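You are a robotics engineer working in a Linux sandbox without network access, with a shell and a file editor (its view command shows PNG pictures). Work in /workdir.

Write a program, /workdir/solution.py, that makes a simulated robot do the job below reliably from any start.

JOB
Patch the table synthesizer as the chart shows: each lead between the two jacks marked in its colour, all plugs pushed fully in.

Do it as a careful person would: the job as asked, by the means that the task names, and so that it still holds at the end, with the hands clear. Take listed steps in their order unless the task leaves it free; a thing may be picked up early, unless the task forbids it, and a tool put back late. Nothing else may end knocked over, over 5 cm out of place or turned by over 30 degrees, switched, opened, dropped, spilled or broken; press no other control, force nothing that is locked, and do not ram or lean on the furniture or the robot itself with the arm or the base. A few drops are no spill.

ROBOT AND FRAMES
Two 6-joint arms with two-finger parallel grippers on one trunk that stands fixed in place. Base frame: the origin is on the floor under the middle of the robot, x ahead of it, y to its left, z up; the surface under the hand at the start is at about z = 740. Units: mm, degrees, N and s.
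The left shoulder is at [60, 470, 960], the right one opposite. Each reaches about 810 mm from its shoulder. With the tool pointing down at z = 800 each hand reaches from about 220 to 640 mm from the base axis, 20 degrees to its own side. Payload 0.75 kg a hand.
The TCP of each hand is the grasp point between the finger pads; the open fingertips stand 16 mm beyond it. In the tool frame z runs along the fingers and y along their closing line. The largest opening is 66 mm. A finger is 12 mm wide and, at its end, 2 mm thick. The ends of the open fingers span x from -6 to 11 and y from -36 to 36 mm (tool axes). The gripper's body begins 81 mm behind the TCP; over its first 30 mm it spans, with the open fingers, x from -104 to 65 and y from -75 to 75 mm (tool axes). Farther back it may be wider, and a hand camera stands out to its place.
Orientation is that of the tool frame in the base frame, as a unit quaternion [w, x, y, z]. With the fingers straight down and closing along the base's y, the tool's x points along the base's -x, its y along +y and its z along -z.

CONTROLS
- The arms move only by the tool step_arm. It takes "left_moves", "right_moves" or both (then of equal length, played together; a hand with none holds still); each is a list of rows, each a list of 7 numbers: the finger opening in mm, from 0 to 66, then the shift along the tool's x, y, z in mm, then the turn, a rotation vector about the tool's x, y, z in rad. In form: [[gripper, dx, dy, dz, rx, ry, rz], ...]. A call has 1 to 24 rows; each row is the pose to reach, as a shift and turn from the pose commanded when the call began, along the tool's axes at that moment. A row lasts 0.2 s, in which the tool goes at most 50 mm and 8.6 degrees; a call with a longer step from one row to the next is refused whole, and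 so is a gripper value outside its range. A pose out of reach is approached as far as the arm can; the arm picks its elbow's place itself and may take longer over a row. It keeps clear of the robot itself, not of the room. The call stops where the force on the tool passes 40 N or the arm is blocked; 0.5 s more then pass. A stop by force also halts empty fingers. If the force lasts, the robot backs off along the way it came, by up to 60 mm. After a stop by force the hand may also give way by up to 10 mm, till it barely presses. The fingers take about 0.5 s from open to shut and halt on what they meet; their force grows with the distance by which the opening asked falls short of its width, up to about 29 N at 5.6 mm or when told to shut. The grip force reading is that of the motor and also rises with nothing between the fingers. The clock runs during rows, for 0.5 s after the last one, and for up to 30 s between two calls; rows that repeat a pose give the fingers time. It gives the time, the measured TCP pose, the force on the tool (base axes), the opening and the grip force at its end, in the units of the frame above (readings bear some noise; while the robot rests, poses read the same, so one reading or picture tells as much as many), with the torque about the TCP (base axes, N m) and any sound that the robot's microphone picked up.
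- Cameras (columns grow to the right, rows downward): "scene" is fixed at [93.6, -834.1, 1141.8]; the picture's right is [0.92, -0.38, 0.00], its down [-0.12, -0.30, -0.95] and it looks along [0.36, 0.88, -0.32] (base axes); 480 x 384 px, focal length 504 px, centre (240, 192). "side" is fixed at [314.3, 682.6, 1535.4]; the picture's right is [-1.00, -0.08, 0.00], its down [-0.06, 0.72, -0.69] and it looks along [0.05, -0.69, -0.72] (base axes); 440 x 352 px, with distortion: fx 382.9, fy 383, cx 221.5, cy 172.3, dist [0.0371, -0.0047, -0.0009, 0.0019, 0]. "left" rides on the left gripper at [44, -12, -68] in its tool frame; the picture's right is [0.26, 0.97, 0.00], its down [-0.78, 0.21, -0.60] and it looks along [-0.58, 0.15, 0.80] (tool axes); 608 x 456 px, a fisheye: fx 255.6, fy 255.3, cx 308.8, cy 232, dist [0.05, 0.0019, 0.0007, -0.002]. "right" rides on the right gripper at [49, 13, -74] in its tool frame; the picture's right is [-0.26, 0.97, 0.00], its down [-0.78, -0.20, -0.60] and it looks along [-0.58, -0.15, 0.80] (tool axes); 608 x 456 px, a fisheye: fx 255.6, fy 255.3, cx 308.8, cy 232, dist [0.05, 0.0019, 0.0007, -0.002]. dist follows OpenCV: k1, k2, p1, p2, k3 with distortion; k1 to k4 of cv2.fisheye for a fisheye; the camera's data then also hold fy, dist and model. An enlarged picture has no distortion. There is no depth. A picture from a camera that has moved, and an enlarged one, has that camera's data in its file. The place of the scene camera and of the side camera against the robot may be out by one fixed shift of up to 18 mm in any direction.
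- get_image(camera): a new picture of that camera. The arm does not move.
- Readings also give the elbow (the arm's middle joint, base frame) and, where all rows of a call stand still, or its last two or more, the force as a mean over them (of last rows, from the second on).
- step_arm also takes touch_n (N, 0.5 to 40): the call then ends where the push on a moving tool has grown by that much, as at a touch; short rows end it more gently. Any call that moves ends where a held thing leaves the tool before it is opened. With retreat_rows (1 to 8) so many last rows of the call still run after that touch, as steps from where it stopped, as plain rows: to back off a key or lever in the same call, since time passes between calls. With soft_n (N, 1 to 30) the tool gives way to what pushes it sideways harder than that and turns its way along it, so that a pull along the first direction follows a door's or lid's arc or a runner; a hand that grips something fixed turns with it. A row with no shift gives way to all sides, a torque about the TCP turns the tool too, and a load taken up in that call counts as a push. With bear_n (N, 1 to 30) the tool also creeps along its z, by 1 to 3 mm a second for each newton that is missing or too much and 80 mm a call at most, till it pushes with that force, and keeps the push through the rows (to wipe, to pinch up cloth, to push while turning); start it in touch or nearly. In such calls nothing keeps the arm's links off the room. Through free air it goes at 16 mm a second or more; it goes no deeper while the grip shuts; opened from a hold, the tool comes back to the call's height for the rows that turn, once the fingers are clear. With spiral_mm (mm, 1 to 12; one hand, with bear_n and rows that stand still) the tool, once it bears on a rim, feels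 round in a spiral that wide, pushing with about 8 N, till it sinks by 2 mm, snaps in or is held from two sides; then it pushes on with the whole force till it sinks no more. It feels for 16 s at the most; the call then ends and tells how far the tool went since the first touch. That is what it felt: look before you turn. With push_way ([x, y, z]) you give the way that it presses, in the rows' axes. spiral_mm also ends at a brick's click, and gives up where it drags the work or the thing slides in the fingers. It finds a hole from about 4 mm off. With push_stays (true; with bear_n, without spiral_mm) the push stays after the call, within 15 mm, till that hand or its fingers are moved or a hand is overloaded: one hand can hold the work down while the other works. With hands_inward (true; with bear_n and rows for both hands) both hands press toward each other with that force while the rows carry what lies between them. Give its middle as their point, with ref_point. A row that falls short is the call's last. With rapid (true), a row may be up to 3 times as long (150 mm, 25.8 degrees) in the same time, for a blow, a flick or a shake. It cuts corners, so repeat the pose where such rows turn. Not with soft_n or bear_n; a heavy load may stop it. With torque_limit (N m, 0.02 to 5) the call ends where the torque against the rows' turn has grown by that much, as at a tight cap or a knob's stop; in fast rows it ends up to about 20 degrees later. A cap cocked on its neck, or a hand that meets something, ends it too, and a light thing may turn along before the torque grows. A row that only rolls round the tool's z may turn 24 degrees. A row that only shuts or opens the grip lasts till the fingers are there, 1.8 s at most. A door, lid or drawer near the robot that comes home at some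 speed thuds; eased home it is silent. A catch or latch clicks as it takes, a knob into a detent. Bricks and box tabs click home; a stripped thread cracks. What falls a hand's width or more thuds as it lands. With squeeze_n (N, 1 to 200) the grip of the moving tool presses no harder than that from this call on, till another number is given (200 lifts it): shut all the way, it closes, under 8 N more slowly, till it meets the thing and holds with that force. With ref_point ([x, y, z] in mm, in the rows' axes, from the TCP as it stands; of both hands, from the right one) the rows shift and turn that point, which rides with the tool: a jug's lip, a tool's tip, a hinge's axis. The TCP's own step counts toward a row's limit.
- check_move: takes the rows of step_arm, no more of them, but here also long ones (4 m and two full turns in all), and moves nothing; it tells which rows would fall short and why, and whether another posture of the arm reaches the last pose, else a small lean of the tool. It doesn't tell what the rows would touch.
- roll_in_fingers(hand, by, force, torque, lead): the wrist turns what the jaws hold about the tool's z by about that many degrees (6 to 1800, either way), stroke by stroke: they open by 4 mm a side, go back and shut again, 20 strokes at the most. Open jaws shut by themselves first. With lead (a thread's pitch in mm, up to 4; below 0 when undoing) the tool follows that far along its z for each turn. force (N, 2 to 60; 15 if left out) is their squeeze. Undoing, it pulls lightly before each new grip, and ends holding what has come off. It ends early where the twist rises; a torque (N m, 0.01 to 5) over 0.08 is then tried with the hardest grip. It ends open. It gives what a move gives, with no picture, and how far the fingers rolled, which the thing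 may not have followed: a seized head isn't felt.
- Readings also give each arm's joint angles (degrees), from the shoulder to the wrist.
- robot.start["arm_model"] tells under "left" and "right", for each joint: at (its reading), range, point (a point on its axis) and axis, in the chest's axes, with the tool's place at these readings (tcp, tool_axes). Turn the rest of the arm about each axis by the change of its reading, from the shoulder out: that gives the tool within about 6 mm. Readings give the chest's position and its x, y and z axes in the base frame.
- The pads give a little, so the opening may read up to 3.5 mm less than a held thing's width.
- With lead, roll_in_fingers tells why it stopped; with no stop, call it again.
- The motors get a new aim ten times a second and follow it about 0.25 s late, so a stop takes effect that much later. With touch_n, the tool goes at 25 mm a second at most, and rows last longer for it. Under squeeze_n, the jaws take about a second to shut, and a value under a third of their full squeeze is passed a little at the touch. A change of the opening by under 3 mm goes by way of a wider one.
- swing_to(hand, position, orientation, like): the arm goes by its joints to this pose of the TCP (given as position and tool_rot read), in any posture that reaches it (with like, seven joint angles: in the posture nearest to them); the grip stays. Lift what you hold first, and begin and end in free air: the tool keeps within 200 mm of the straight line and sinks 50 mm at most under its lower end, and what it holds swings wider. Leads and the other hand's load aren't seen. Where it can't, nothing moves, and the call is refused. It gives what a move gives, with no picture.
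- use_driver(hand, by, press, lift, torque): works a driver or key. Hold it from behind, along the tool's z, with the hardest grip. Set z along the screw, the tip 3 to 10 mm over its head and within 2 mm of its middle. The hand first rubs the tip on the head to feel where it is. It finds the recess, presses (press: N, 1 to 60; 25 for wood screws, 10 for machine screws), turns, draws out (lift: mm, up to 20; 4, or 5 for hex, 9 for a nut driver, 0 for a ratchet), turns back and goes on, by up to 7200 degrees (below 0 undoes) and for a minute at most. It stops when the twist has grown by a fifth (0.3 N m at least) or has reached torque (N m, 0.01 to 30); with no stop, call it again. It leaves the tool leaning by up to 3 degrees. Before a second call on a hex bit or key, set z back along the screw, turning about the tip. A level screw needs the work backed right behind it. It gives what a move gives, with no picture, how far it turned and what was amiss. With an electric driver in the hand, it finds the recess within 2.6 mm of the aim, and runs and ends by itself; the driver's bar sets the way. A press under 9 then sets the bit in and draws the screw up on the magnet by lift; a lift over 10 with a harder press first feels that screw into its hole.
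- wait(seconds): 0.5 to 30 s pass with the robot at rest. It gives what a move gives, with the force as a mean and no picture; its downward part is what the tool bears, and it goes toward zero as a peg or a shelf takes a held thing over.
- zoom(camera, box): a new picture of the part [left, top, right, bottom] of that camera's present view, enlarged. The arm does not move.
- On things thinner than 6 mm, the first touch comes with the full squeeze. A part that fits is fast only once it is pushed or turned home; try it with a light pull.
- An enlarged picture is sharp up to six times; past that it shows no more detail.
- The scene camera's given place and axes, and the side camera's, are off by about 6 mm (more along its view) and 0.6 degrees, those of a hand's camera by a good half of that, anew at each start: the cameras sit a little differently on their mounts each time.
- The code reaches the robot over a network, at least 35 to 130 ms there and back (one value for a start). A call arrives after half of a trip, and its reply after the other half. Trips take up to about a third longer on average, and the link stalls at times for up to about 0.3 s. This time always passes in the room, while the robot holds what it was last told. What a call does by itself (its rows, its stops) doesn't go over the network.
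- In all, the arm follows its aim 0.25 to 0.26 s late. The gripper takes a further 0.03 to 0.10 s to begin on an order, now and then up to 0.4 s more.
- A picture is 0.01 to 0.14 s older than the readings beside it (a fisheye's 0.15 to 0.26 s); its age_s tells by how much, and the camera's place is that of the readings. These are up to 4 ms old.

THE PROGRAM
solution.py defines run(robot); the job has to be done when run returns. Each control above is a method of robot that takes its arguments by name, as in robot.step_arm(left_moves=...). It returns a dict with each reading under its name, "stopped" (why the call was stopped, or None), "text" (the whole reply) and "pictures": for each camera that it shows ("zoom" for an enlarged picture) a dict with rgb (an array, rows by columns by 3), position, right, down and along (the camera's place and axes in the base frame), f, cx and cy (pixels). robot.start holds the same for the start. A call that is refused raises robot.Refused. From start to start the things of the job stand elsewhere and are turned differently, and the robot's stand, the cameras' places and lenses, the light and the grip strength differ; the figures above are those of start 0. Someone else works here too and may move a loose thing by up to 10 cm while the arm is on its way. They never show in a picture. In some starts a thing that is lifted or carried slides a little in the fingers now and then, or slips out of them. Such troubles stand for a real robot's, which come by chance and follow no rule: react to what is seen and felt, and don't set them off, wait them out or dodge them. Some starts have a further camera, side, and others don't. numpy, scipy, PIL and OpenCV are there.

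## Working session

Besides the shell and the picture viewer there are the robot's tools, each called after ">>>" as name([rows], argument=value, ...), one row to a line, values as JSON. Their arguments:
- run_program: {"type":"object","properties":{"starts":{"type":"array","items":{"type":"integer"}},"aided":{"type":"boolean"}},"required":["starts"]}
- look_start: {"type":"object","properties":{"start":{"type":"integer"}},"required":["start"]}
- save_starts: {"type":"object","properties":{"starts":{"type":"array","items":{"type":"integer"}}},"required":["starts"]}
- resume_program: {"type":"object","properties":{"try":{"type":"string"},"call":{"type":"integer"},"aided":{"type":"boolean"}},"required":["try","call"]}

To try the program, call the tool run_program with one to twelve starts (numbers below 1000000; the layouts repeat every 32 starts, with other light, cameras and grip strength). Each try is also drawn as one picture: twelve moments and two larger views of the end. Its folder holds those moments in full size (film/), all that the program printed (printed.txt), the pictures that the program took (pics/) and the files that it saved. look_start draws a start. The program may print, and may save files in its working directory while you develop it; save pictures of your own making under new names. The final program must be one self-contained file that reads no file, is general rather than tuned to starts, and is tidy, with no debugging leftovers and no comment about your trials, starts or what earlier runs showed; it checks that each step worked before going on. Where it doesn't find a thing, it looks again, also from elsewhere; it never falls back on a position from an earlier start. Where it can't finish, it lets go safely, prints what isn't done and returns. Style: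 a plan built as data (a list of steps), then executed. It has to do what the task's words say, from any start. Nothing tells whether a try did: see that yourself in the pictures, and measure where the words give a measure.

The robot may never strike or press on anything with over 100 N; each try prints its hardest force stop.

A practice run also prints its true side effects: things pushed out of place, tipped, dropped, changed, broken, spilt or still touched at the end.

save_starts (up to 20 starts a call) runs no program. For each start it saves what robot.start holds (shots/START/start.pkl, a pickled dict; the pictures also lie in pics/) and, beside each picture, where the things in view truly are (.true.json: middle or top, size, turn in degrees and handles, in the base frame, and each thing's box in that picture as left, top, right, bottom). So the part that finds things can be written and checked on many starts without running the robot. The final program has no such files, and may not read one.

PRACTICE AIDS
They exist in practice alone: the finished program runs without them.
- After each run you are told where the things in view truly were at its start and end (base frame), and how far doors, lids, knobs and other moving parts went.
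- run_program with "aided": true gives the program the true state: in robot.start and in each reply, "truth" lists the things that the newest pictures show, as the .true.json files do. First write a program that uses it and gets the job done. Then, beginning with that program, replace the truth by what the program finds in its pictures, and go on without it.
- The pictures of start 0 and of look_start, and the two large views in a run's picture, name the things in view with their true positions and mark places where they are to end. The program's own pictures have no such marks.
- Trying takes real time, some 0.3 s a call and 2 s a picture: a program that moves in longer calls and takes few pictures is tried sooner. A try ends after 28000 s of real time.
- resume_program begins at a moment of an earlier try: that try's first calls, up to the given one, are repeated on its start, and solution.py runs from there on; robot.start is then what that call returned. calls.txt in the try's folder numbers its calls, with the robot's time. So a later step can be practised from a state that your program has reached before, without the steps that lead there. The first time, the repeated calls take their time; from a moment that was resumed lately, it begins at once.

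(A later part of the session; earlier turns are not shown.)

```bash
cd /workdir && cat src/70_job.py
```

```text
# ---------------------------------------------------------------- the job

# Looks over the table: the x and y looked at, facing, lean and distance; y and facing count toward the hand's side.
LOOKS = [(50, 275, 90, 0, 230), (20, 195, -90, 20, 230), (-85, 90, 0, 20, 230), (50, 70, 0, 12, 270),
         (-100, 200, -40, 5, 230), (170, 170, -30, 10, 280), (50, 420, 90, 0, 260)]
OVERVIEWS = [(-10, 20, -10, 20, 290), (-30, 120, -10, 10, 320), (30, -60, -20, 30, 320), (-90, 0, 0, 5, 300)]
POSTURES = [(-80, 30, 0, 20, 210), (0, 60, -60, 5, 200), (-10, 30, -25, 42, 150), (0, 70, 40, 15, 190)]
INSPECTIONS = [(0, 70, 0, 20, 330), (0, 70, -20, 50, 330), (0, 70, -50, 25, 300), (0, 70, 30, 25, 300)]
PLAY = 1.9  # how far short of home a plug that is home may seem to stand
SHIFTS = (0.5, 1.5, 5, 15, 50)  # how far the synthesizer may have been pushed, the likeliest first
# Tries at seating a plug: the side from which it comes, which changes in case it trapped a lead, and the pushes (down, aside).
SEATINGS = [(180, [(10, 0), (15, 0)]), (55, [(10, 0), (15, 0)]), (-55, [(10, 0), (15, 3), (15, -3), (21, 0)])]


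class Setback(Exception):
    """A step did not work out."""


class Job:
    def __init__(self, robot):
        self.calibration, self.bench = Calibration(), Bench()
        self.calibration.state[:3] = 450, 0, 740 - TABLE
        self.hands = [Hand(robot, name, self.calibration) for name in ("left", "right")]
        self.active, self.parked = self.hands[0], set()
        self.patches = {}  # colour: its two jacks
        self.whereabouts = {}  # colour: about where a loose plug is to be expected
        self.sureness = {}  # colour: how much that spot looked like a plug
        self.crossings = set()
        self.misses = []  # where the hands have lately reached for a plug in vain

    # ------------------------------------------------------------ getting about

    def travel(self, hand, *goals, height=OVERHEAD, **options):
        """Goes up to this height, across, and down through the goals."""
        near = norm((hand.pose.p - goals[0].p)[:2]) < 40 and abs(hand.angles_for(goals[0])[5] - hand.angles[5]) < 1.5
        if not hand.move(*([] if near else [raised(hand.pose, height), raised(goals[0], height)]), *goals, rest=1, **options):
            raise Setback(f"the {hand.name} hand was stopped on its way")

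    def park(self, hand):
        if hand not in self.parked:
            aside = Pose(tool_axes(10 * hand.side), [340, 450 * hand.side, 990])
            self.travel(hand, Calibration.panel(self.calibration.state).inverse() @ aside)
            self.parked.add(hand)

    def use(self, hand):
        """Makes room for this hand."""
        self.park(self.other(hand))
        self.parked.discard(hand)
        self.active = hand

    def other(self, hand):
        return self.hands[hand is self.hands[0]]

    def look(self, hand, x, y, facing, lean, distance, z=0, **options):
        """A picture of a place; y and the facing count toward the hand's own side."""
        eye = hand.mount.p + distance * unit([-0.13, 0, 1])
        pose = self.bench.roughly(hand, (x, y * hand.side, z), facing * hand.side, lean, eye)
        if pose is not None:
            self.use(hand)
            self.travel(hand, pose, **options)
        return hand.picture()

    # ------------------------------------------------------------ finding things

    def take_bearings(self, hand, view, shifts=SHIFTS[:2]):
        return hand.take_bearings(view, np.delete(JACKS, list(self.bench.seated), 0), shifts)

    def find_panel(self, hand, **options):
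        """Looks for the jacks wherever they may have got to and, if too few of them show, near where they were."""
        for shifts in (SHIFTS, SHIFTS[:3]):
            for look in OVERVIEWS:
                if self.take_bearings(hand, self.look(hand, *look, **options), shifts):
                    return
        raise Setback("the synthesizer's jacks are not to be seen")

    def calibrate(self, hand):
        """Measures the arm's errors against the panel, and the camera's place against the fingertips."""
        self.find_panel(hand, opening=50)
        sightings = [hand.sight_fingertips() for look in POSTURES if self.take_bearings(hand, self.look(hand, *look, height=0))]
        clarity, grip = max(sightings, key=lambda sighting: sighting[0], default=(0, None))
        if len(sightings) < 3 or clarity < 0.35:
            raise Setback(f"the {hand.name} hand could not be measured against the panel")
        hand.learn_mount(grip)

    def survey(self, hand):
        """Notes which leads lie on this hand's side, and which lie on top of others."""
        self.look(hand, 50, 320, 90, 0, 330, TABLE, opening=66, height=0)
        for x in (-45, 145):
            view = hand.picture(np.array([x, 300 * hand.side, TABLE]), 230)
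            fields = colour_fields(view, hand.hidden(view), darkness=0.7)
            self.crossings |= crossings(fields)
            for colour, field in fields.items():
                for score, spot, _ in spot_plugs(view, field, self.plausible(view, colour))[:1]:
                    if score > self.sureness.get(colour, 0):
                        self.sureness[colour], self.whereabouts[colour] = score, spot

    def read_chart(self):
        readings = []
        for hand in (self.active, self.other(self.active)):
            for aside, distance in ((0, 430), (20, 390), (-70, 480)):
                x, y, z = self.bench.chart.p
                self.look(hand, x, y * hand.side + aside, -10, 60, distance, z + 10, opening=66)
                view = hand.picture(self.bench.chart.p, np.array([300, 200]))
                chart = locate_chart(view, self.bench.chart)
                if chart is not None:
                    self.bench.chart = chart
                    readings.append(ink_misfits(view, chart, hand.hidden(view)))
                    self.patches = patches_from(np.ma.masked_invalid(readings).mean(0).filled(1))
                if self.patches:
                    return
        raise Setback("the chart could not be read")

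    def plausible(self, view, colour):
        """A test of whether a loose plug could lie at a spot, with nothing like it on the line of sight."""
        seated = [JACKS[jack] + z * UP for jack, other in self.bench.seated.items() if alike(colour, other) for z in (7, 20)]
        others = np.array([*seated, *(KNOBS + 7 * UP if colour == "black" else []), *self.bench.chart(CHART_MARKS)])
        return lambda spot: (-230 < spot[0] < 320 and abs(spot[1]) < 520
                             and norm(np.cross(others - spot, unit(spot - view.pose.p))).min() > 8)

    def close_up(self, hand, spot, colour):
        """The plugs of this colour in an enlarged picture of a spot, the picture and its field. Notes their neighbours too."""
        distance = norm(spot - hand.pose(hand.mount.p))
        view = hand.picture(spot, int(np.clip(80 * hand.lens.focal[0] / distance, 70, 200)))
        fields = colour_fields(view, hand.hidden(view))
        self.bench.loose = {name: find_plugs(view, fields[name], self.plausible(view, name), name == "black") for name in fields}
        return self.bench.loose[colour], view, fields[colour]

    def plugs_in_view(self, hand, view, colour, expected):
        """The loose plugs of this colour that a picture shows, each checked in an enlarged one."""
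        views, checked, clear = [view], [], 0
        if np.mean(view.rgb.min(2) > 245) > 0.05:  # an enlarged picture is less overexposed
            views.append(hand.picture(expected, 230))
        spots = [find for each in views for find in
                 spot_plugs(each, colour_fields(each, hand.hidden(each), [colour])[colour], self.plausible(each, colour))]
        for _, spot, _ in sorted(spots, key=lambda find: norm((find[1] - expected)[:2]) / 600 - find[0])[:2 + 2 * len(views)]:
            if clear < len(self.open_jacks(colour)) and all(norm(np.cross(spot - other, unit(spot - view.pose.p))) > 15
                                                            for other in checked):
                plugs = [plug for plug in self.close_up(hand, spot, colour)[0] if plug.support > SURE]
                checked += [spot, *(plug.middle for plug in plugs)]
                clear += sum(plug.support > 0.7 for plug in plugs)
                yield from plugs

    def search(self, colour):
        """A hand and a loose plug of this colour that it can take; None if no look shows one."""
        def distance(point, hand, look):
            return norm(point[:2] * [1, hand.side] - look[:2])

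        expected, anchor, options = self.whereabouts.get(colour, np.zeros(3)), self.anchor(colour), []
        looks = [pair for pair in itertools.product(self.hands, LOOKS) if anchor is None or distance(JACKS[anchor], *pair) < 260]
        for count, (hand, look) in enumerate(sorted(looks, key=lambda pair: distance(expected, *pair))):
            view, middle = self.look(hand, *look, opening=66), np.array([look[0], look[1] * hand.side, 0])
            if look[1] < FLANK:
                self.take_bearings(hand, view)
            for plug in self.plugs_in_view(hand, view, colour, np.clip(expected, middle - 90, middle + 90)):
                misses = sum(norm(plug.middle - spot) < 15 for spot in self.misses)
                for taker in self.hands:
                    cost = self.bench.grasp(taker, plug)[0] + 11 * misses ** 2
                    if anchor is None or cost < 45:
                        cost += 150 * (1 - plug.support) ** 2 + 10 * (self.jack_for(taker, colour) is None) + (taker is not hand)
                        options.append((cost, (taker, plug)))
            if cheapest(options)[0] < 22 + 7 * count:
                break
        return cheapest(options)[1]

    def open_jacks(self, colour):
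        return [jack for jack in self.patches[colour] if jack not in self.bench.seated]

    def anchor(self, colour):
        """The jack that holds this lead's other plug, if any."""
        return next((jack for jack in self.patches.get(colour, ()) if jack in self.bench.seated), None)

    def effort(self, hand, jack, held=None):
        """The cost of seating a plug in this jack, should it slip a little the worse way."""
        return self.bench.facing(hand, held_at((slant_of(held) if held else SLANT) - 2), jack)[0]

    def jack_for(self, hand, colour, held=None):
        """The open jack of this colour that suits the hand best; None if the other hand had better do it."""
        jacks = self.open_jacks(colour)
        rival = min(self.effort(self.other(hand), jack) for jack in jacks)
        if len(jacks) == 2:
            jacks = [jack for jack in jacks if FLANK - JACKS[jack, 1] * hand.side < SPAN or rival > 25]
        options = [(self.effort(hand, jack, held), jack) for jack in jacks]
        return cheapest((cost - JACKS[jack] @ [0.13, 0.1 * hand.side, 0], jack) for cost, jack in options if cost < rival + 25)[1]

    def landing(self, hand, colour, jack):
        """A free place beside the synthesizer for the second plug of a lead whose first goes into this jack."""
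        others = [spot for other, spot in self.whereabouts.items() if other != colour and self.open_jacks(other)]
        places = [np.array([x, (FLANK + 60) * hand.side, TABLE]) for x in range(10, 81, 10)]
        return min(places, key=lambda place: abs(place[0] - JACKS[jack, 0]) / 3
                   + sum(max(75 - norm(place - spot), 0) for spot in others))

    # ------------------------------------------------------------ handling plugs

    def sight(self, hand, plug, colour):
        """The plug as a new, enlarged picture shows it; None if it is not there."""
        found, view, field = self.close_up(hand, plug.middle, colour)
        seen = cheapest((norm(near.middle - plug.middle) - 40 * near.support, near) for near in found)[1]
        clear = seen is not None and seen.support > 0.6 and colour != "black"
        return seen if clear else plug_by_edges(view, field, plug, seen or plug)

    def approach(self, hand, plug, colour):
        """Brings the open fingers just short of the plug. Gives the pose that grips it and the plug as seen from there."""
        self.use(hand)
        for count in range(5):
            pose = self.bench.grasp(hand, plug)[1]
            if pose is None:
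                break
            standoff = pose.shifted(-32 * pose.R[:, 2])
            if norm(standoff.p - hand.pose.p) < 12 and np.abs(hand.angles_for(standoff) - hand.angles).max() < 0.4:
                return pose, plug
            self.travel(hand, standoff.shifted(25 * UP), standoff, opening=32)
            before, plug = plug, self.sight(hand, plug, colour)
            if plug is None:
                raise Setback("the plug is not where it was seen")
            if count and norm(plug.middle - before.middle) < 3 and angle_between(plug.axis, before.axis) < 8:
                return pose.shifted(plug.middle - before.middle), plug
        raise Setback("the plug is out of reach")

    def straddle(self, hand, pose):
        """Brings the open fingers round a plug. Where they fall short it urges them on, but does not leave them pressing."""
        hand.move(pose, pace=8, push=0 * UP)
        pose = pose.shifted(min(hand.pose(GRIP)[2] - pose(GRIP)[2], 0) * UP)
        if norm(hand.pose(GRIP) - pose(GRIP)) > 1.8:
            hand.move(pose, pace=8, push=np.clip(pose(GRIP) - hand.pose(GRIP), -2, [2, 2, -1]))
        if hand.force[2] > 10:
            hand.move(hand.pose, push=-2 * UP)

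    def pick(self, hand, plug, colour):
        """Grips the plug and lifts it. Gives the angle at which it lies in the fingers."""
        pose, plug = self.approach(hand, plug, colour)
        hand.move(pose.shifted(-18 * pose.R[:, 2]), opening=AJAR, pace=12)
        self.straddle(hand, pose)
        for _ in range(2 if plug.axis[2] < -0.3 else 0):  # a plug on its tip slides when the hand meets its lead
            now = self.sight(hand, plug, colour) or plug
            ray = now.middle - hand.pose(hand.mount.p)
            slide = now.middle - plug.middle - ray * (now.middle - plug.middle)[2] / ray[2]
            if not 2.5 < norm(slide) < 25:
                break
            pose, plug = pose.shifted(slide), Plug(plug.middle + slide, plug.axis)
            self.straddle(hand, pose)
        self.bench.loose.clear()
        self.grip(hand)
        if plug.axis[2] < -0.85 and ground_under(plug.middle) == 0:
            self.draw_up(hand)
        else:
            hand.move(hand.pose.shifted(25 * UP - 10 * pose.R[:, 2]), pace=20)
        self.check_grip(hand)
        return angle_between(pose.R[:, 2], plug.axis)

    def pull_out(self, hand, jack, proud=0.0):
        """Draws out the plug that stands in this jack, so many mm short of home. Gives how it lies in the fingers."""
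        facing = self.bench.facing(hand, held_at(SLANT), jack)[1]
        if facing is None:
            raise Setback("the jack is out of reach")
        pose = upright(held_at(SLANT), facing, JACKS[jack] + (BODY - PIN + proud) * UP)
        standoff = pose.shifted(-35 * pose.R[:, 2])
        self.use(hand)
        self.travel(hand, pose.shifted(-100 * pose.R[:, 2]), standoff, opening=AJAR)
        self.check_bearings(hand, standoff)
        self.straddle(hand, pose)
        self.grip(hand)
        self.bench.seated.pop(jack, None)
        self.draw_up(hand)
        return self.held_plug(hand, held_at(SLANT))

    def draw_up(self, hand):
        """Pulls the held plug out of a jack, in short steps since it jams unless the pull is straight."""
        start, heard, force, height = hand.pose, set(hand.heard), 2, 0
        self.calibration.allow_shift(1)
        while height < PIN - BODY:
            if force > 34:
                raise Setback("the plug is stuck")
            wiggle = 2.5 * (force > 6) * heading(35 * force)
            hand.move(start.shifted((height + 6) * UP), pace=3, push=min(force, 22) * UP + wiggle, squeeze_n=200)
            self.check_grip(hand)
            before, height = height, hand.pose(GRIP)[2] - start(GRIP)[2]
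            force += 4 * (height < before + 2)
        hand.move(start.shifted(40 * UP), pace=15)
        hand.heard = heard

    def grip(self, hand):
        hand.move(opening=0, squeeze_n=200)
        self.check_grip(hand)

    def check_grip(self, hand):
        if not hand.holds_plug():
            raise Setback(f"the fingers stand {hand.gap} mm apart, which is not a plug")

    def carry(self, hand, pose, anchor=None):
        """Takes the held plug to this pose. It keeps the anchor ahead of the fingers, lest the lead wind round them."""
        goals = [raised(pose, CARRYING), pose]
        if anchor is not None:
            start, end = (np.array([hand.pose(GRIP), pose(GRIP)]) - JACKS[anchor]) * [1, 1, 0]
            gate = goals[0].shifted(50 * np.cross(UP, pose.R[:, 1]) - end)
            if (start @ pose.R[:, 1]) * (end @ pose.R[:, 1]) < 0 and np.isfinite(hand.strain(gate)):
                goals.insert(0, gate)
        self.travel(hand, *goals, height=CARRYING, pace=32)
        self.check_grip(hand)
        self.check_bearings(hand, pose)

    def hang_out(self, hand, x, y):
        """Lifts the lead by the held plug till it hangs free, and lowers it at this place."""
        here = hand.pose(GRIP)
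        places = [(*here[:2], HANGING), (x, y, HANGING), (x, y, CARRYING + 10)]
        if here[1] * hand.side < FLANK - 100:
            places[:1] = [(*here[:2], CARRYING), (FRONT - 40, here[1], HANGING), (FRONT - 40, y, HANGING)]
        poses = [self.bench.roughly(hand, place, -20 * hand.side, SLANT) for place in places]
        for pose in poses:
            if pose is not None and not hand.move(pose, pace=30):
                raise Setback("the lead could not be lifted")

    def turn_plug(self, hand, anchor):
        """Loosens the grip and wipes the plug's tail over the synthesizer's edge, so that its pin swings down."""
        ledge = self.bench.ledge(hand, anchor)
        if ledge is None:
            raise Setback("the synthesizer's edge is out of reach")
        edge, facing = ledge

        def at(x, z):
            return placed(tool_axes(facing, 20), edge + x * heading(facing) + z * UP)

        self.carry(hand, at(-13, 100))
        hand.move(at(-13, 35), pace=32)
        hand.move(at(-12, 12), squeeze_n=4, rest=1)
        hand.move(at(-11, -3), at(-9, -12), at(-7, -21), at(-4.5, -22), pace=6, push=0 * UP)
        hand.move(at(-16, -20), squeeze_n=200, pace=6)
        hand.move(at(-20, 50))

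    def make_ready(self, hand, held, anchor):
        """Turns the held plug till it points the way to go in. Gives how it then lies in the fingers."""
        for _ in range(2):
            if slant_of(held) > SLANTS[1]:
                self.turn_plug(hand, anchor)
                held = self.held_plug(hand, held_at(SLANT))
        self.check_slant(held)
        return held

    def check_slant(self, held):
        if not SLANTS[0] - 5 < slant_of(held) < SLANTS[1] + 6:
            raise Setback("the plug lies askew in the fingers")

    def check_bearings(self, hand, pose):
        """Makes sure that the hand is at this pose, even if the synthesizer has been moved."""
        if not self.take_bearings(hand, hand.picture()):
            self.find_panel(hand)
            self.travel(hand, pose)

    def held_plug(self, hand, expected):
        """How the plug lies in the fingers. Where the picture is unclear, what was expected counts for more."""
        self.check_grip(hand)
        view = hand.picture(hand.pose(HINGE), 170)
        held = find_held_plug(view, hand.mount, expected, 10)
        if held.support < 0.5:
            same, turned = find_held_plug(view, hand.mount, expected, 2), find_held_plug(view, hand.mount, held_at(70), 25)
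            held = cheapest([(-held.support, held), (-same.support - 0.04, same), (0.08 - turned.support, turned)])[1]
        if held.support < 0.3:
            raise Setback("no plug shows between the fingers")
        return held

    def ease_in(self, hand, held, facing, mouth):
        """Sets the pin on a jack's mouth and presses lightly. Tells whether it sank in."""
        hand.move(upright(held, facing, mouth + 3 * UP), pace=3)
        tip, force, drag = np.zeros(3), 2, 0
        while force < 8 and drag < 9:
            push = np.r_[-np.clip(1.5 * tip[:2], -2.5, 2.5), -force - drag]
            hand.move(upright(held, facing, mouth + (min(tip[2], 0) - 1) * UP), pace=3, push=push)
            tip = hand.pose(held.at(PIN)) - mouth
            if tip[2] < -2.5:
                return True
            if tip[2] > 0.8:  # a lead bears the hand up
                drag += 1.5
            else:
                force *= 1.37
        return False

    def enter(self, hand, held, jack, anchor, side=180):
        """Brings the pin into this jack from one side. Gives the pose of the hand in which the plug would be home."""
        facing = self.bench.facing(hand, held, jack, anchor)[1]
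        if facing is None:
            raise Setback("the jack is out of reach")
        before = upright(held, facing, JACKS[jack] + 18 * heading(facing + side) + 32 * UP)
        self.carry(hand, before, anchor)
        for offset in [0, 0] + [heading(angle) for angle in (0, 120, 240)]:
            hand.move(before, upright(held, facing, JACKS[jack] + 8 * UP), pace=15, rest=1)
            self.take_bearings(hand, hand.picture())
            held = self.held_plug(hand, held)
            self.check_slant(held)
            if self.ease_in(hand, held, facing, JACKS[jack] + offset):
                return upright(held, facing, JACKS[jack] + offset + (BODY - PIN) * UP)
            hand.move(hand.pose.shifted(15 * UP), pace=15, push=0 * UP)
            self.calibration.allow_shift(0.7)
        raise Setback("the pin would not enter its jack")

    def seat(self, hand, held, jack, colour):
        """Pushes the held plug into this jack till it snaps home, and lets go."""
        for side, pushes in SEATINGS:
            hand.heard.discard("snap")
            home = self.enter(hand, held, jack, self.anchor(colour), side)
            for force, wiggle in pushes:
                hand.move(home, pace=3, push=np.array([wiggle, -wiggle * hand.side, -force]))
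                if "snap" in hand.heard:
                    self.bench.seated[jack] = colour
                    self.let_go(hand)
                    return
            self.draw_up(hand)
            hand.move(raised(hand.pose, CARRYING), pace=25)
            held = self.held_plug(hand, held)
        raise Setback("the plug would not snap home")

    def let_go(self, hand):
        hand.move(hand.pose, push=0 * UP)
        hand.move(opening=AJAR)
        back = hand.pose.shifted(-90 * hand.pose.R[:, 2])
        hand.move(back, back.shifted(30 * UP), pace=25)

    def hand_over(self, hand, held, colour):
        """Stands the plug loosely in a free jack, from which the other hand takes it."""
        taker, anchor = self.other(hand), self.anchor(colour)
        near = JACKS[self.open_jacks(colour)].mean(0) if anchor is not None else [FRONT, 60 * hand.side, 0]
        leads = [ends for other, ends in self.patches.items() if not self.open_jacks(other)]
        jack = cheapest((self.effort(hand, jack, held) + self.effort(taker, jack) + norm(JACKS[jack] - near) / 30
                         + 30 * sum(hindrance(ends, jack) for ends in leads), jack)
                        for jack in range(len(JACKS)) if jack not in self.bench.seated)[1]
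        if jack is None:
            raise Setback("no free jack is within reach of both hands")
        if anchor is None:
            self.hang_out(hand, FRONT - 30, JACKS[jack, 1] + 100 * hand.side)
        home = self.enter(hand, held, jack, anchor)
        for force in (1, 4, 7):
            hand.move(home.shifted(4 * UP), pace=3, push=-force * UP)
            proud = hand.pose(GRIP)[2] - home(GRIP)[2]
            if proud < 8:
                break
        self.let_go(hand)
        self.whereabouts[colour] = JACKS[jack]
        return taker, self.pull_out(taker, jack, np.clip(proud, 0, 5))

    def hand_for(self, jack):
        return min(self.hands, key=lambda hand: self.effort(hand, jack) - hand.side * JACKS[jack, 1] / 5)

    def take(self, colour):
        """Takes a loose plug of this lead or, failing that, its seated one. Gives the hand and how the plug lies in it."""
        anchor, found = self.anchor(colour), self.search(colour)
        if found is None and anchor is None:
            raise Setback("no loose plug was found within reach")
        if found is None:
            hand = self.hand_for(anchor)
            return hand, self.pull_out(hand, anchor)
        hand, plug = found
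        self.whereabouts[colour] = plug.middle
        self.misses.append(plug.middle)
        held = held_at(self.pick(hand, plug, colour))
        self.misses.clear()
        if slant_of(held) <= SLANTS[1]:
            held = self.held_plug(hand, held)
        return hand, self.make_ready(hand, held, anchor)

    def plug_in(self, colour):
        """Seats a plug of this lead."""
        hand, held = self.take(colour)
        if self.jack_for(hand, colour, held) is None:
            hand, held = self.hand_over(hand, held, colour)
        jack = self.jack_for(hand, colour, held)
        if jack is None:
            raise Setback("the jack is out of reach")
        if self.anchor(colour) is None:
            self.whereabouts[colour] = self.landing(hand, colour, jack)
            self.hang_out(hand, *self.whereabouts[colour][:2] - [ARCH, 0])
            held = self.make_ready(hand, self.held_plug(hand, held), None)
        self.seat(hand, held, jack, colour)

    # ------------------------------------------------------------ the steps of the plan

    def patch(self, colour):
        """Seats both plugs of this lead."""
        for _ in range(3):
            if self.open_jacks(colour):
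                self.plug_in(colour)
            if any("pop" in hand.heard for hand in self.hands):
                self.inspect()
        if self.open_jacks(colour):
            raise Setback("one end is still loose")

    def heights_of_plugs(self, hand, jacks):
        """How far short of home the plugs in these jacks stand; infinite for those that are gone."""
        steps, fits = np.arange(-1.5, 12, 0.25), []
        for look in INSPECTIONS:
            if self.take_bearings(hand, self.look(hand, *look, opening=66)):
                view = hand.picture(np.array([0, look[1] * hand.side, BODY]), 200)
                self.take_bearings(hand, view)
                fields = colour_fields(view, hand.hidden(view))
                fits.append([standing_in(view, fields[self.bench.seated[jack]], jack, steps) for jack in jacks])
                fit = np.linalg.norm(np.maximum(fits, 0), axis=0) - 0.01 * np.abs(steps)
                heights = np.where(fit.max(1) > 0.23, steps[fit.argmax(1)], np.inf)
                if len(fits) > 1 and heights.max() < PLAY and fit.max(1).min() > 0.3:
                    break
        if not fits:
            self.find_panel(hand)
            raise Setback("the plugs could not be inspected")
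        return heights

    def inspect(self):
        """Strikes off the plugs that have come out, and seats anew those that stand proud."""
        heights = {}
        for hand in (self.active, self.other(self.active)):
            hand.heard.clear()
            jacks = [jack for jack in self.bench.seated if JACKS[jack, 1] * hand.side > 0]
            if jacks:
                heights.update(zip(jacks, self.heights_of_plugs(hand, jacks)))
        for jack, height in heights.items():
            if height > PLAY:
                colour, hand = self.bench.seated.pop(jack), self.hand_for(jack)
                self.whereabouts[colour] = JACKS[jack]
                if np.isfinite(height):
                    self.seat(hand, self.pull_out(hand, jack, height), jack, colour)

    def recover(self, colour):
        """Frees the working hand: lays down a plug that it holds and turns out of any lead that holds it."""
        hand = self.active
        with contextlib.suppress(Setback):
            self.check_grip(hand)
            self.draw_up(hand)
            pose = self.bench.resting_place(hand, self.anchor(colour))
            if pose is not None:
                hand.creep(hand.pose.shifted((CARRYING - hand.pose(GRIP)[2]) * UP), raised(pose, CARRYING), pose)
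        if hand.opening == 0:
            self.let_go(hand)
        clear = self.bench.roughly(hand, raised(hand.pose, OVERHEAD)(GRIP), -(15 + self.bench.veer) * hand.side, 10)
        if clear is not None:
            hand.move(raised(hand.pose, CARRYING))
            hand.move(clear)

    def order(self):
        """The colours: leads that lie on top before those below, and far jacks before the leads in front of them."""
        harm = {(first, then): 9 * ((first, then) in self.crossings)
                + sum(hindrance(self.patches[first], jack) for jack in self.patches[then])
                for first, then in itertools.permutations(self.patches, 2)}
        return min(itertools.permutations(self.patches), key=lambda order: sum(map(harm.get, itertools.combinations(order, 2))))
```

```bash
cd /workdir && cat src/50_hand.py src/60_bench.py src/80_run.py
```

```text
def tool_axes(facing, lean=0.0, sway=0.0):
    """Fingers down and the camera looking toward `facing`; a lean points the fingers that way too."""
    axes = about_z(np.radians(facing)) @ turn([np.radians(sway), 0, 0]) @ about_y(-np.radians(lean))
    return axes * [-1, 1, -1]


def placed(axes, point, on_tool=GRIP):
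    """The tool's pose that brings a point of the tool to a point of the room."""
    return Pose(axes, point - axes @ on_tool)


def raised(pose, height):
    return pose.shifted(UP * max(height - pose(GRIP)[2], 0))


class Hand:
    """One arm with its gripper and camera. Poses are true ones, in the panel's frame."""

    def __init__(self, robot, name, calibration):
        self.robot, self.name, self.calibration = robot, name, calibration
        self.side = 1 if name == "left" else -1
        first = 4 if name == "left" else 16
        self.offsets, self.mount_error = slice(first, first + 6), slice(first + 6, first + 12)
        self.linkage = Linkage(robot.start["arm_model"][name], robot.start["chest position"])
        self.note(robot.start)
        self.aim, self.opening, self.heard = self.reading, 66.0, set()
        self.lens = View(robot.start["pictures"][name])
        self.told_mount = self.reading.inverse() @ self.lens.told

    def __str__(self):
        return self.name

    def note(self, reply):
        self.reply = reply
        axes = Rotation.from_quat(np.roll(reply[self.name + "_tool_rot"], -1)).as_matrix()
        self.reading = Pose(axes, reply[self.name + "_position"])
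        self.angles = self.linkage.joints(self.reading)
        self.gap, self.force = reply[self.name + "_finger_gap"], reply[self.name + "_wrist_force"]

    def holds_plug(self):
        return self.opening == 0 and 9 < self.gap < 12.8

    def tool_at(self, angles, state):
        return Calibration.panel(state).inverse() @ self.linkage.tool(angles + state[self.offsets])

    def mount_at(self, state):
        return self.told_mount.nudged(state[self.mount_error])

    @property
    def pose(self):
        return self.tool_at(self.angles, self.calibration.state)

    @property
    def mount(self):
        return self.mount_at(self.calibration.state)

    def angles_for(self, pose):
        state = self.calibration.state
        return self.linkage.joints(Calibration.panel(state) @ pose) - state[self.offsets]

    def strain(self, pose):
        """A cost for the arm's posture at this pose; infinite where it is out of reach."""
        q = self.angles_for(pose)
        low, high = self.linkage.limits.T
        ease = np.degrees(min(3 * min(*(q - low), *(high - q)) - 0.1, q[2] - 0.42, q[4] - 0.25, 1.6 - abs(q[3])))
        return max(12 - ease, 0) ** 2 / 25 if ease > 0 else np.inf

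    def way_through(self, goals, pace):
        """Joint angles along straight lines through the goals, one set for each row."""
        way, here = [], self.angles
        for goal in goals:
            there = self.angles_for(goal)
            start, end = self.linkage.tool(here).p, self.linkage.tool(there).p
            turns = [self.linkage.tool(q).R for q in np.linspace(here, there, 5)]
            swing = sum(norm(turn_vector(a.T @ b)) for a, b in zip(turns, turns[1:]))
            count = int(max(norm(end - start) / pace, swing / 0.135)) + 1
            for part in np.arange(1, count) / count:
                axes = self.linkage.tool(here + (there - here) * part).R
                angles = self.linkage.joints(Pose(axes, start + (end - start) * part))
                way.append(np.clip(angles, *(self.linkage.limits + [0.02, -0.02]).T))
            way.append(there)
            here = there
        return way

    def move(self, *goals, opening=None, pace=42, rest=0, push=None, **options):
        """Goes through the goals, aiming each joint ahead by its lag. Tells whether it got there unhindered.

        Moves that may end in touch with something give the force with which to push on it.
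        """
        self.opening = self.opening if opening is None else opening
        force = Calibration.panel(self.calibration.state).R @ (np.zeros(3) if push is None else push)
        aims, last, trend = [self.aim], self.angles, np.full(6, 0.5)
        for angles in self.way_through(goals, pace):
            trend, last = np.clip(trend + (angles - last) / 0.003, 0, 1), angles
            backward, forward = self.linkage.lags(angles)
            aim = self.linkage.tool(angles + backward + trend * (forward - backward) + self.linkage.give(angles, force))
            previous, twist = aims[-1], aims[-1].twist_to(aim)
            count = int(max(norm(twist[:3]) / 49, norm(twist[3:]) / 0.148)) + 1
            aims += [previous.nudged(twist * (i + 1) / count) for i in range(count)]
        unhindered = self.play(aims[1:] + aims[-1:] * rest or aims, options)
        trusted = [1, trend[1] > 0.9, 1, 1, 1, 1]
        miss = self.linkage.tool(last).twist_to(self.linkage.tool(last + (self.angles - last) * trusted))
        if unhindered and goals and push is None and norm(miss[:3]) < 15:
            self.aim = self.aim.nudged(0.4 * miss)
        held_back = norm(self.linkage.tool(last).p - self.reading.p) > 20 and norm(self.force) > 12
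        return unhindered and not held_back

    def creep(self, *goals):
        """Goes through the goals in short moves, so that it soon notices if it is held back."""
        return all(self.move(self.tool_at(angles, self.calibration.state)) for angles in self.way_through(goals, 25))

    def play(self, aims, options):
        while aims:
            steps = [self.aim.inverse() @ aim for aim in aims[:20]]
            rows = [[float(v) for v in (self.opening, *step.p, *turn_vector(step.R))] for step in steps]
            self.note(self.robot.step_arm(**{self.name + "_moves": rows}, **options))
            self.aim, aims = aims[len(rows) - 1], aims[len(rows):]
            self.heard |= {sound for sound in ("snap", "pop") if sound in self.reply["text"]}
            if self.reply["stopped"] or "out of reach" in self.reply["text"]:
                self.aim = self.reading
                return False
        return True

    def picture(self, around=None, size=180):
        """A picture from the hand's camera, enlarged round a point if one is given."""
        self.lens.pose = self.pose @ self.mount
        if around is None:
            return View(self.robot.get_image(camera=self.name)["pictures"][self.name], self.lens.pose)
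        limit = np.array(self.lens.rgb.shape[1::-1]) - size
        corner = np.clip(self.lens.project(around) - np.divide(size, 2), 0, limit)
        box = [int(v) for v in (*corner, *(corner + size))]
        return View(self.robot.zoom(camera=self.name, box=box)["pictures"]["zoom"], self.lens.pose)

    def hidden(self, view):
        """The pixels of a picture just taken that show the fingers or the lens's rim."""
        mask = finger_mask(view, view.pose @ self.mount.inverse(), self.gap)
        return mask | ~view.shows(np.stack(np.indices(mask.shape)[::-1], -1))

    def take_bearings(self, view, jacks, shifts):
        """Corrects the view's pose and the calibration by these jacks. Tells whether it could.

        Of the distances by which the synthesizer may have shifted, it takes the least that suits the picture.
        """
        def expectation(shift):
            self.calibration.covariance = known
            self.calibration.allow_shift(shift)
            return self.calibration.expect(lambda state: guess.twist_to(self.tool_at(self.angles, state) @ self.mount_at(state)),
                                           [0.7, 0.7, 1.2, 0.003, 0.003, 0.003])

        guess, known = view.pose, self.calibration.covariance
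        seen = identify_jacks(view, expectation(max(shifts))[1], jacks)
        for shift in shifts if seen else ():
            (rough, points, bearings), (slopes, before) = seen, expectation(shift)
            pose, after, _ = fit_camera(rough, guess, np.linalg.inv(before), points, bearings, 0.001, 8)
            change, misfits = guess.twist_to(pose), norm(bearings - bearing_model(pose, points)[0])
            if np.quantile(misfits, 0.3, method="lower") < 0.003 and change @ np.linalg.solve(before, change) < 14 + shift:
                self.calibration.learn(slopes, before, change, after)
                view.pose = pose
                return True
        self.calibration.covariance = known
        return False

    def sight_fingertips(self):
        """How clearly the fingertips' outline shows, and where the point between them lies in the camera's axes."""
        view, mount = self.picture(self.pose(GRIP), 220), self.mount
        view.pose = mount
        grey = cv2.GaussianBlur(cv2.cvtColor(view.rgb, cv2.COLOR_RGB2GRAY).astype(np.float32), (0, 0), 1)
        field = -np.minimum(grey / (0.7 * np.percentile(grey, 90)), 1)
        points = np.concatenate([np.linspace(*edge, 14)[1:-1] for edge in FINGER_EDGES]) + [0, self.gap / 2, 0]
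        runs = np.repeat(FINGER_EDGES[:, 1] - FINGER_EDGES[:, 0], 12, 0)
        points, runs = np.r_[points, points * [1, -1, 1]], np.r_[runs, runs * [-1, 1, -1]]
        pairs = np.stack([points, points + unit(np.cross(points - mount.p, runs))], 1)
        shifts = np.mgrid[-8:9:1.3, -8:9:1.3, -21:22:3].reshape(3, -1).T @ mount.R.T
        best = shifts[np.argmax(contrast(field, view.project(pairs[::2] + shifts[:, None, None]), 1.2))]
        shift = fit_outline(lambda by: view.project(pairs + by), field, best, [3, 3, 3], (2, 1, 1, 0.5))
        return contrast(field, view.project(pairs + shift), 0.4), mount.inverse()(GRIP + shift)

    def learn_mount(self, grip):
        """Takes in where the camera sees the point between the fingertips."""
        slopes, before = self.calibration.expect(lambda state: self.mount_at(state).inverse()(GRIP), np.full(3, 0.25))
        self.calibration.learn(slopes, before, grip - self.mount.inverse()(GRIP), np.zeros((3, 3)))


# ---------------------------------------------------------------- choosing poses

SLANT = 40  # the angle between the fingers and a plug that is ready to go in
SLANTS = (25, 50)  # the range of that angle that will do
BEHIND = 4  # how far the middle of a held plug is to lie behind the hinge
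AJAR = 21  # the opening with which the fingers go round a plug
OVERHEAD = 150  # above the loops of the seated leads
CARRYING = 120  # the height at which a plug is carried over the panel
HANGING = 270  # the height at which a lead hangs free of the table
ARCH = 35  # how far beyond the fingers a hanging lead's free plug comes down
SPAN = 225  # how far from a cheek a plug can sit while the other one stays on the table


def held_at(slant):
    axis = np.array([np.sin(np.radians(slant)), 0, np.cos(np.radians(slant))])
    return Plug(HINGE - BEHIND * axis, axis)


def upright(held, facing, point):
    """The tool's pose that stands the held plug upright with its tip at this point."""
    axes = tool_axes(facing, slant_of(held))
    return placed(turn(np.cross(axes @ held.axis, -UP)) @ axes, point, held.at(PIN))


def seated_in(jack):
    return Plug(JACKS[jack] + BODY * UP, -UP)


def hindrance(ends, jack):
    """How much a lead between these two jacks is in the way of a hand that reaches over it for a third."""
    xs, ys, _ = JACKS[sorted(ends, reverse=True)].T
    distance = JACKS[jack, 0] - np.interp(JACKS[jack, 1], ys, xs, np.inf, np.inf)
    return (1 + (JACKS[jack, 1] in ys)) * np.exp(-distance / 40) if distance > -8 else 0


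def cheapest(options):
    """Of (cost, choice) pairs, the one of least cost; (inf, None) where none will do."""
    return min([(np.inf, None), *options], key=lambda option: option[0])


class Bench:
    """What stands where, and which poses of a hand keep clear of it."""

    def __init__(self):
        self.chart = CHART_STAND
        self.seated = {}  # jack: colour
        self.loose = {}  # colour: plugs, as last seen
        self.veer = 0  # degrees by which to change the usual approach to a jack

    def crowding(self, hand, poses, gap, but=None):
        """How badly the hand would be hemmed in at each of these poses."""
        balls = hand_balls(gap, hand.mount)
        points = np.array([pose(balls[:, :3]) for pose in poses])
        margins = balls[:, 3] + np.clip((8 - balls[:, 2]) / 5, -2, 8)
        clearance = np.min([points[..., 2] - TABLE, outside(self.chart.inverse()(points), CHART_BOX),
                            *(outside(points, box) for box in CASE)], 0)
        cost = np.max(np.maximum(margins - clearance, 0), 1) ** 2
        rods = [(knob, UP, 5, 11, 0.5) for knob in KNOBS]
        rods += [(plug.at(-9), plug.axis, 18, RADIUS, 0.15) for plugs in self.loose.values() for plug in plugs
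                 if plug.support > SURE and (but is None or norm(plug.middle - but.middle) > 9)]
        rods += [(JACKS[jack], UP, *shape) for jack in self.seated if but is None or norm(seated_in(jack).middle - but.middle) > 9
                 for shape in ((23, RADIUS + 1, 0.5), (36, 3, 0.1), (65, 6, 0.005))]
        for foot, way, length, radius, weight in rods:
            if norm(foot - points[:, 0]).min() < 150:
                offsets = points - foot
                distance = norm(offsets - np.clip(offsets @ way, 0, length)[..., None] * way) - radius
                cost += weight * np.max(np.maximum(np.maximum(margins, 3) - distance, 0), 1) ** 2
        return cost

    def best_of(self, hand, options, gap, but=None):
        """Of (cost, pose, choice) triples, the cost and choice of the best one within reach."""
        options = [(cost + hand.strain(pose), pose, choice) for cost, pose, choice in options]
        options = [option for option in options if np.isfinite(option[0])]
        crowding = self.crowding(hand, [option[1] for option in options], gap, but) if options else []
        return cheapest((cost + more, choice) for (cost, _, choice), more in zip(options, crowding))

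    @staticmethod
    def roughly(hand, point, facing, lean, on_tool=GRIP):
        """An easy pose that brings a point of the tool to this point, turned about as asked; None if there is none."""
        options = [((turned ** 2 + 2 * leaned ** 2 + 2 * sway ** 2) / 300,
                    placed(tool_axes(facing + turned, lean + leaned, sway), np.array(point, float), on_tool))
                   for turned in (-50, -20, 0, 20, 50) for leaned in (-24, -12, 0, 12, 24, 40) for sway in (-24, -12, 0, 12, 24)]
        return cheapest((cost + hand.strain(pose), pose) for cost, pose in options)[1]

    def grasp(self, hand, plug):
        """The cost and the pose of the best grip on a plug, with its pin on the camera's side."""
        tips = np.array([(x, y, 16) for x in (-1.5, 8.2) for y in (-8, 8)])
        options = []
        for tilt in range(0, 66, 8):
            for way in np.linspace(0, 360, 1 + tilt // 2, endpoint=False):
                fingers = heading(way) * np.sin(np.radians(tilt)) - UP * np.cos(np.radians(tilt))
                slant, across = angle_between(fingers, plug.axis), unit(np.cross(fingers, plug.axis))
                if not SLANT - 6 < slant < (115 if tilt < 50 else SLANTS[1]):
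                    continue
                axes = np.column_stack([np.cross(across, fingers), across, fingers])
                roll = abs(hand.angles_for(Pose(axes, plug.middle))[5] - hand.angles[5])
                for skewed, aside in ((0, 0), (0, -2.5), (0, 2.5), (-0.17, 0), (0.17, 0)):
                    pose = placed(axes @ about_z(skewed), plug.middle + aside * across, held_at(slant).middle)
                    ground = min(ground_under(plug.middle), plug.middle[2] - RADIUS)
                    back = max(ground + 0.5 - pose(tips)[:, 2].min(), 0) / -fingers[2]
                    cost = (tilt / 22) ** 2 + back ** 2 + abs(aside) / 6 + 10 * abs(skewed) + 2.5 * (slant > SLANT + 6)
                    pose = pose.shifted(-back * fingers)
                    if back < 3.5:
                        options.append((cost + roll / 2, pose, pose))
        return self.best_of(hand, options, AJAR, plug)

    def facing(self, hand, held, jack, anchor=None):
        """The cost and the facing with which the hand best seats the held plug in this jack."""
        def cost(facing):
            behind = 0 if anchor is None else max(angle_between(heading(facing), JACKS[anchor] - JACKS[jack]) - 100, 0)
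            return ((facing + (15 + self.veer) * hand.side) / 50) ** 2 + (behind / 50) ** 2

        bottom = JACKS[jack] - (PIN - BODY) * UP
        return self.best_of(hand, [(cost(facing), upright(held, facing, bottom), facing)
                                   for facing in range(-120, 121, 6)], AJAR - 3, seated_in(jack))

    def ledge(self, hand, anchor):
        """The best place on the synthesizer's edge for turning the held plug, and the facing there."""
        places = [([FRONT, y, 0], 0) for y in range(-126, 127, 14)]
        places += [([x, FLANK * hand.side, CASE[1, 1, 2]], -90 * hand.side) for x in range(-48, 113, 16)]
        options = []
        for edge, facing in places:
            cost = norm(hand.pose.p - edge) / 30
            cost += sum(3 * (norm(JACKS[jack] - edge - 25 * heading(facing)) < 20) for jack in self.seated)
            if anchor is not None:
                cost += max(norm(JACKS[anchor] - edge) - 180, 0) / 8
            pose = placed(tool_axes(facing, 20), edge - 14 * heading(facing) - 25 * UP)
            options.append((cost, pose, (np.array(edge), facing)))
        return self.best_of(hand, options, 12)[1]

    def resting_place(self, hand, anchor):
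        """A pose in which the hand can lay the held plug on the table."""
        places = [(0, [x, (FLANK + 60) * hand.side, TABLE + 25]) for x in (0, 50)]
        places += [(15, [FRONT - 35, y, TABLE + 25]) for y in range(-150, 151, 50)]
        options = []
        for cost, place in places:
            if anchor is not None:
                cost += abs(norm(JACKS[anchor] - place) - 170) / 8
            pose = placed(tool_axes(0, 10), place)
            options.append((cost, pose, pose))
        return self.best_of(hand, options, AJAR)[1]

# ---------------------------------------------------------------- the plan

VEERS = (0, 0, 45, -45, 0, 25)  # one for each try at a step
ROUNDS = 3
TIME_LIMIT = 3600  # seconds after which no further try begins


def execute(robot, job, plan):
    """Carries out the steps, each a function and its arguments. Tells whether all of them worked."""
    worked = []
    for step, *arguments in plan:
        for job.bench.veer in VEERS:
            if job.active.reply["clock"] > TIME_LIMIT and step != job.park:
                return False
            try:
                worked.append(step(*arguments))
                break
            except (Setback, robot.Refused) as setback:
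                print(step.__name__, *arguments, "-", setback)
                with contextlib.suppress(robot.Refused):
                    job.recover(arguments[0] if step == job.patch else None)
    return len(worked) == len(plan)


def run(robot):
    job = Job(robot)
    preparation = [(step, hand) for hand in job.hands for step in (job.calibrate, job.survey)] + [(job.read_chart,)]
    if execute(robot, job, preparation):
        patching = [(job.patch, colour) for colour in job.order()] + [(job.inspect,)]
        for _ in range(ROUNDS):
            if any(job.open_jacks(colour) for colour in COLOURS):
                execute(robot, job, patching)
    execute(robot, job, [(job.park, hand) for hand in job.hands])
    undone = [colour for colour in COLOURS if not job.patches or job.open_jacks(colour)]
    print("Not patched: " + ", ".join(undone) if undone else "All leads are patched.")
```

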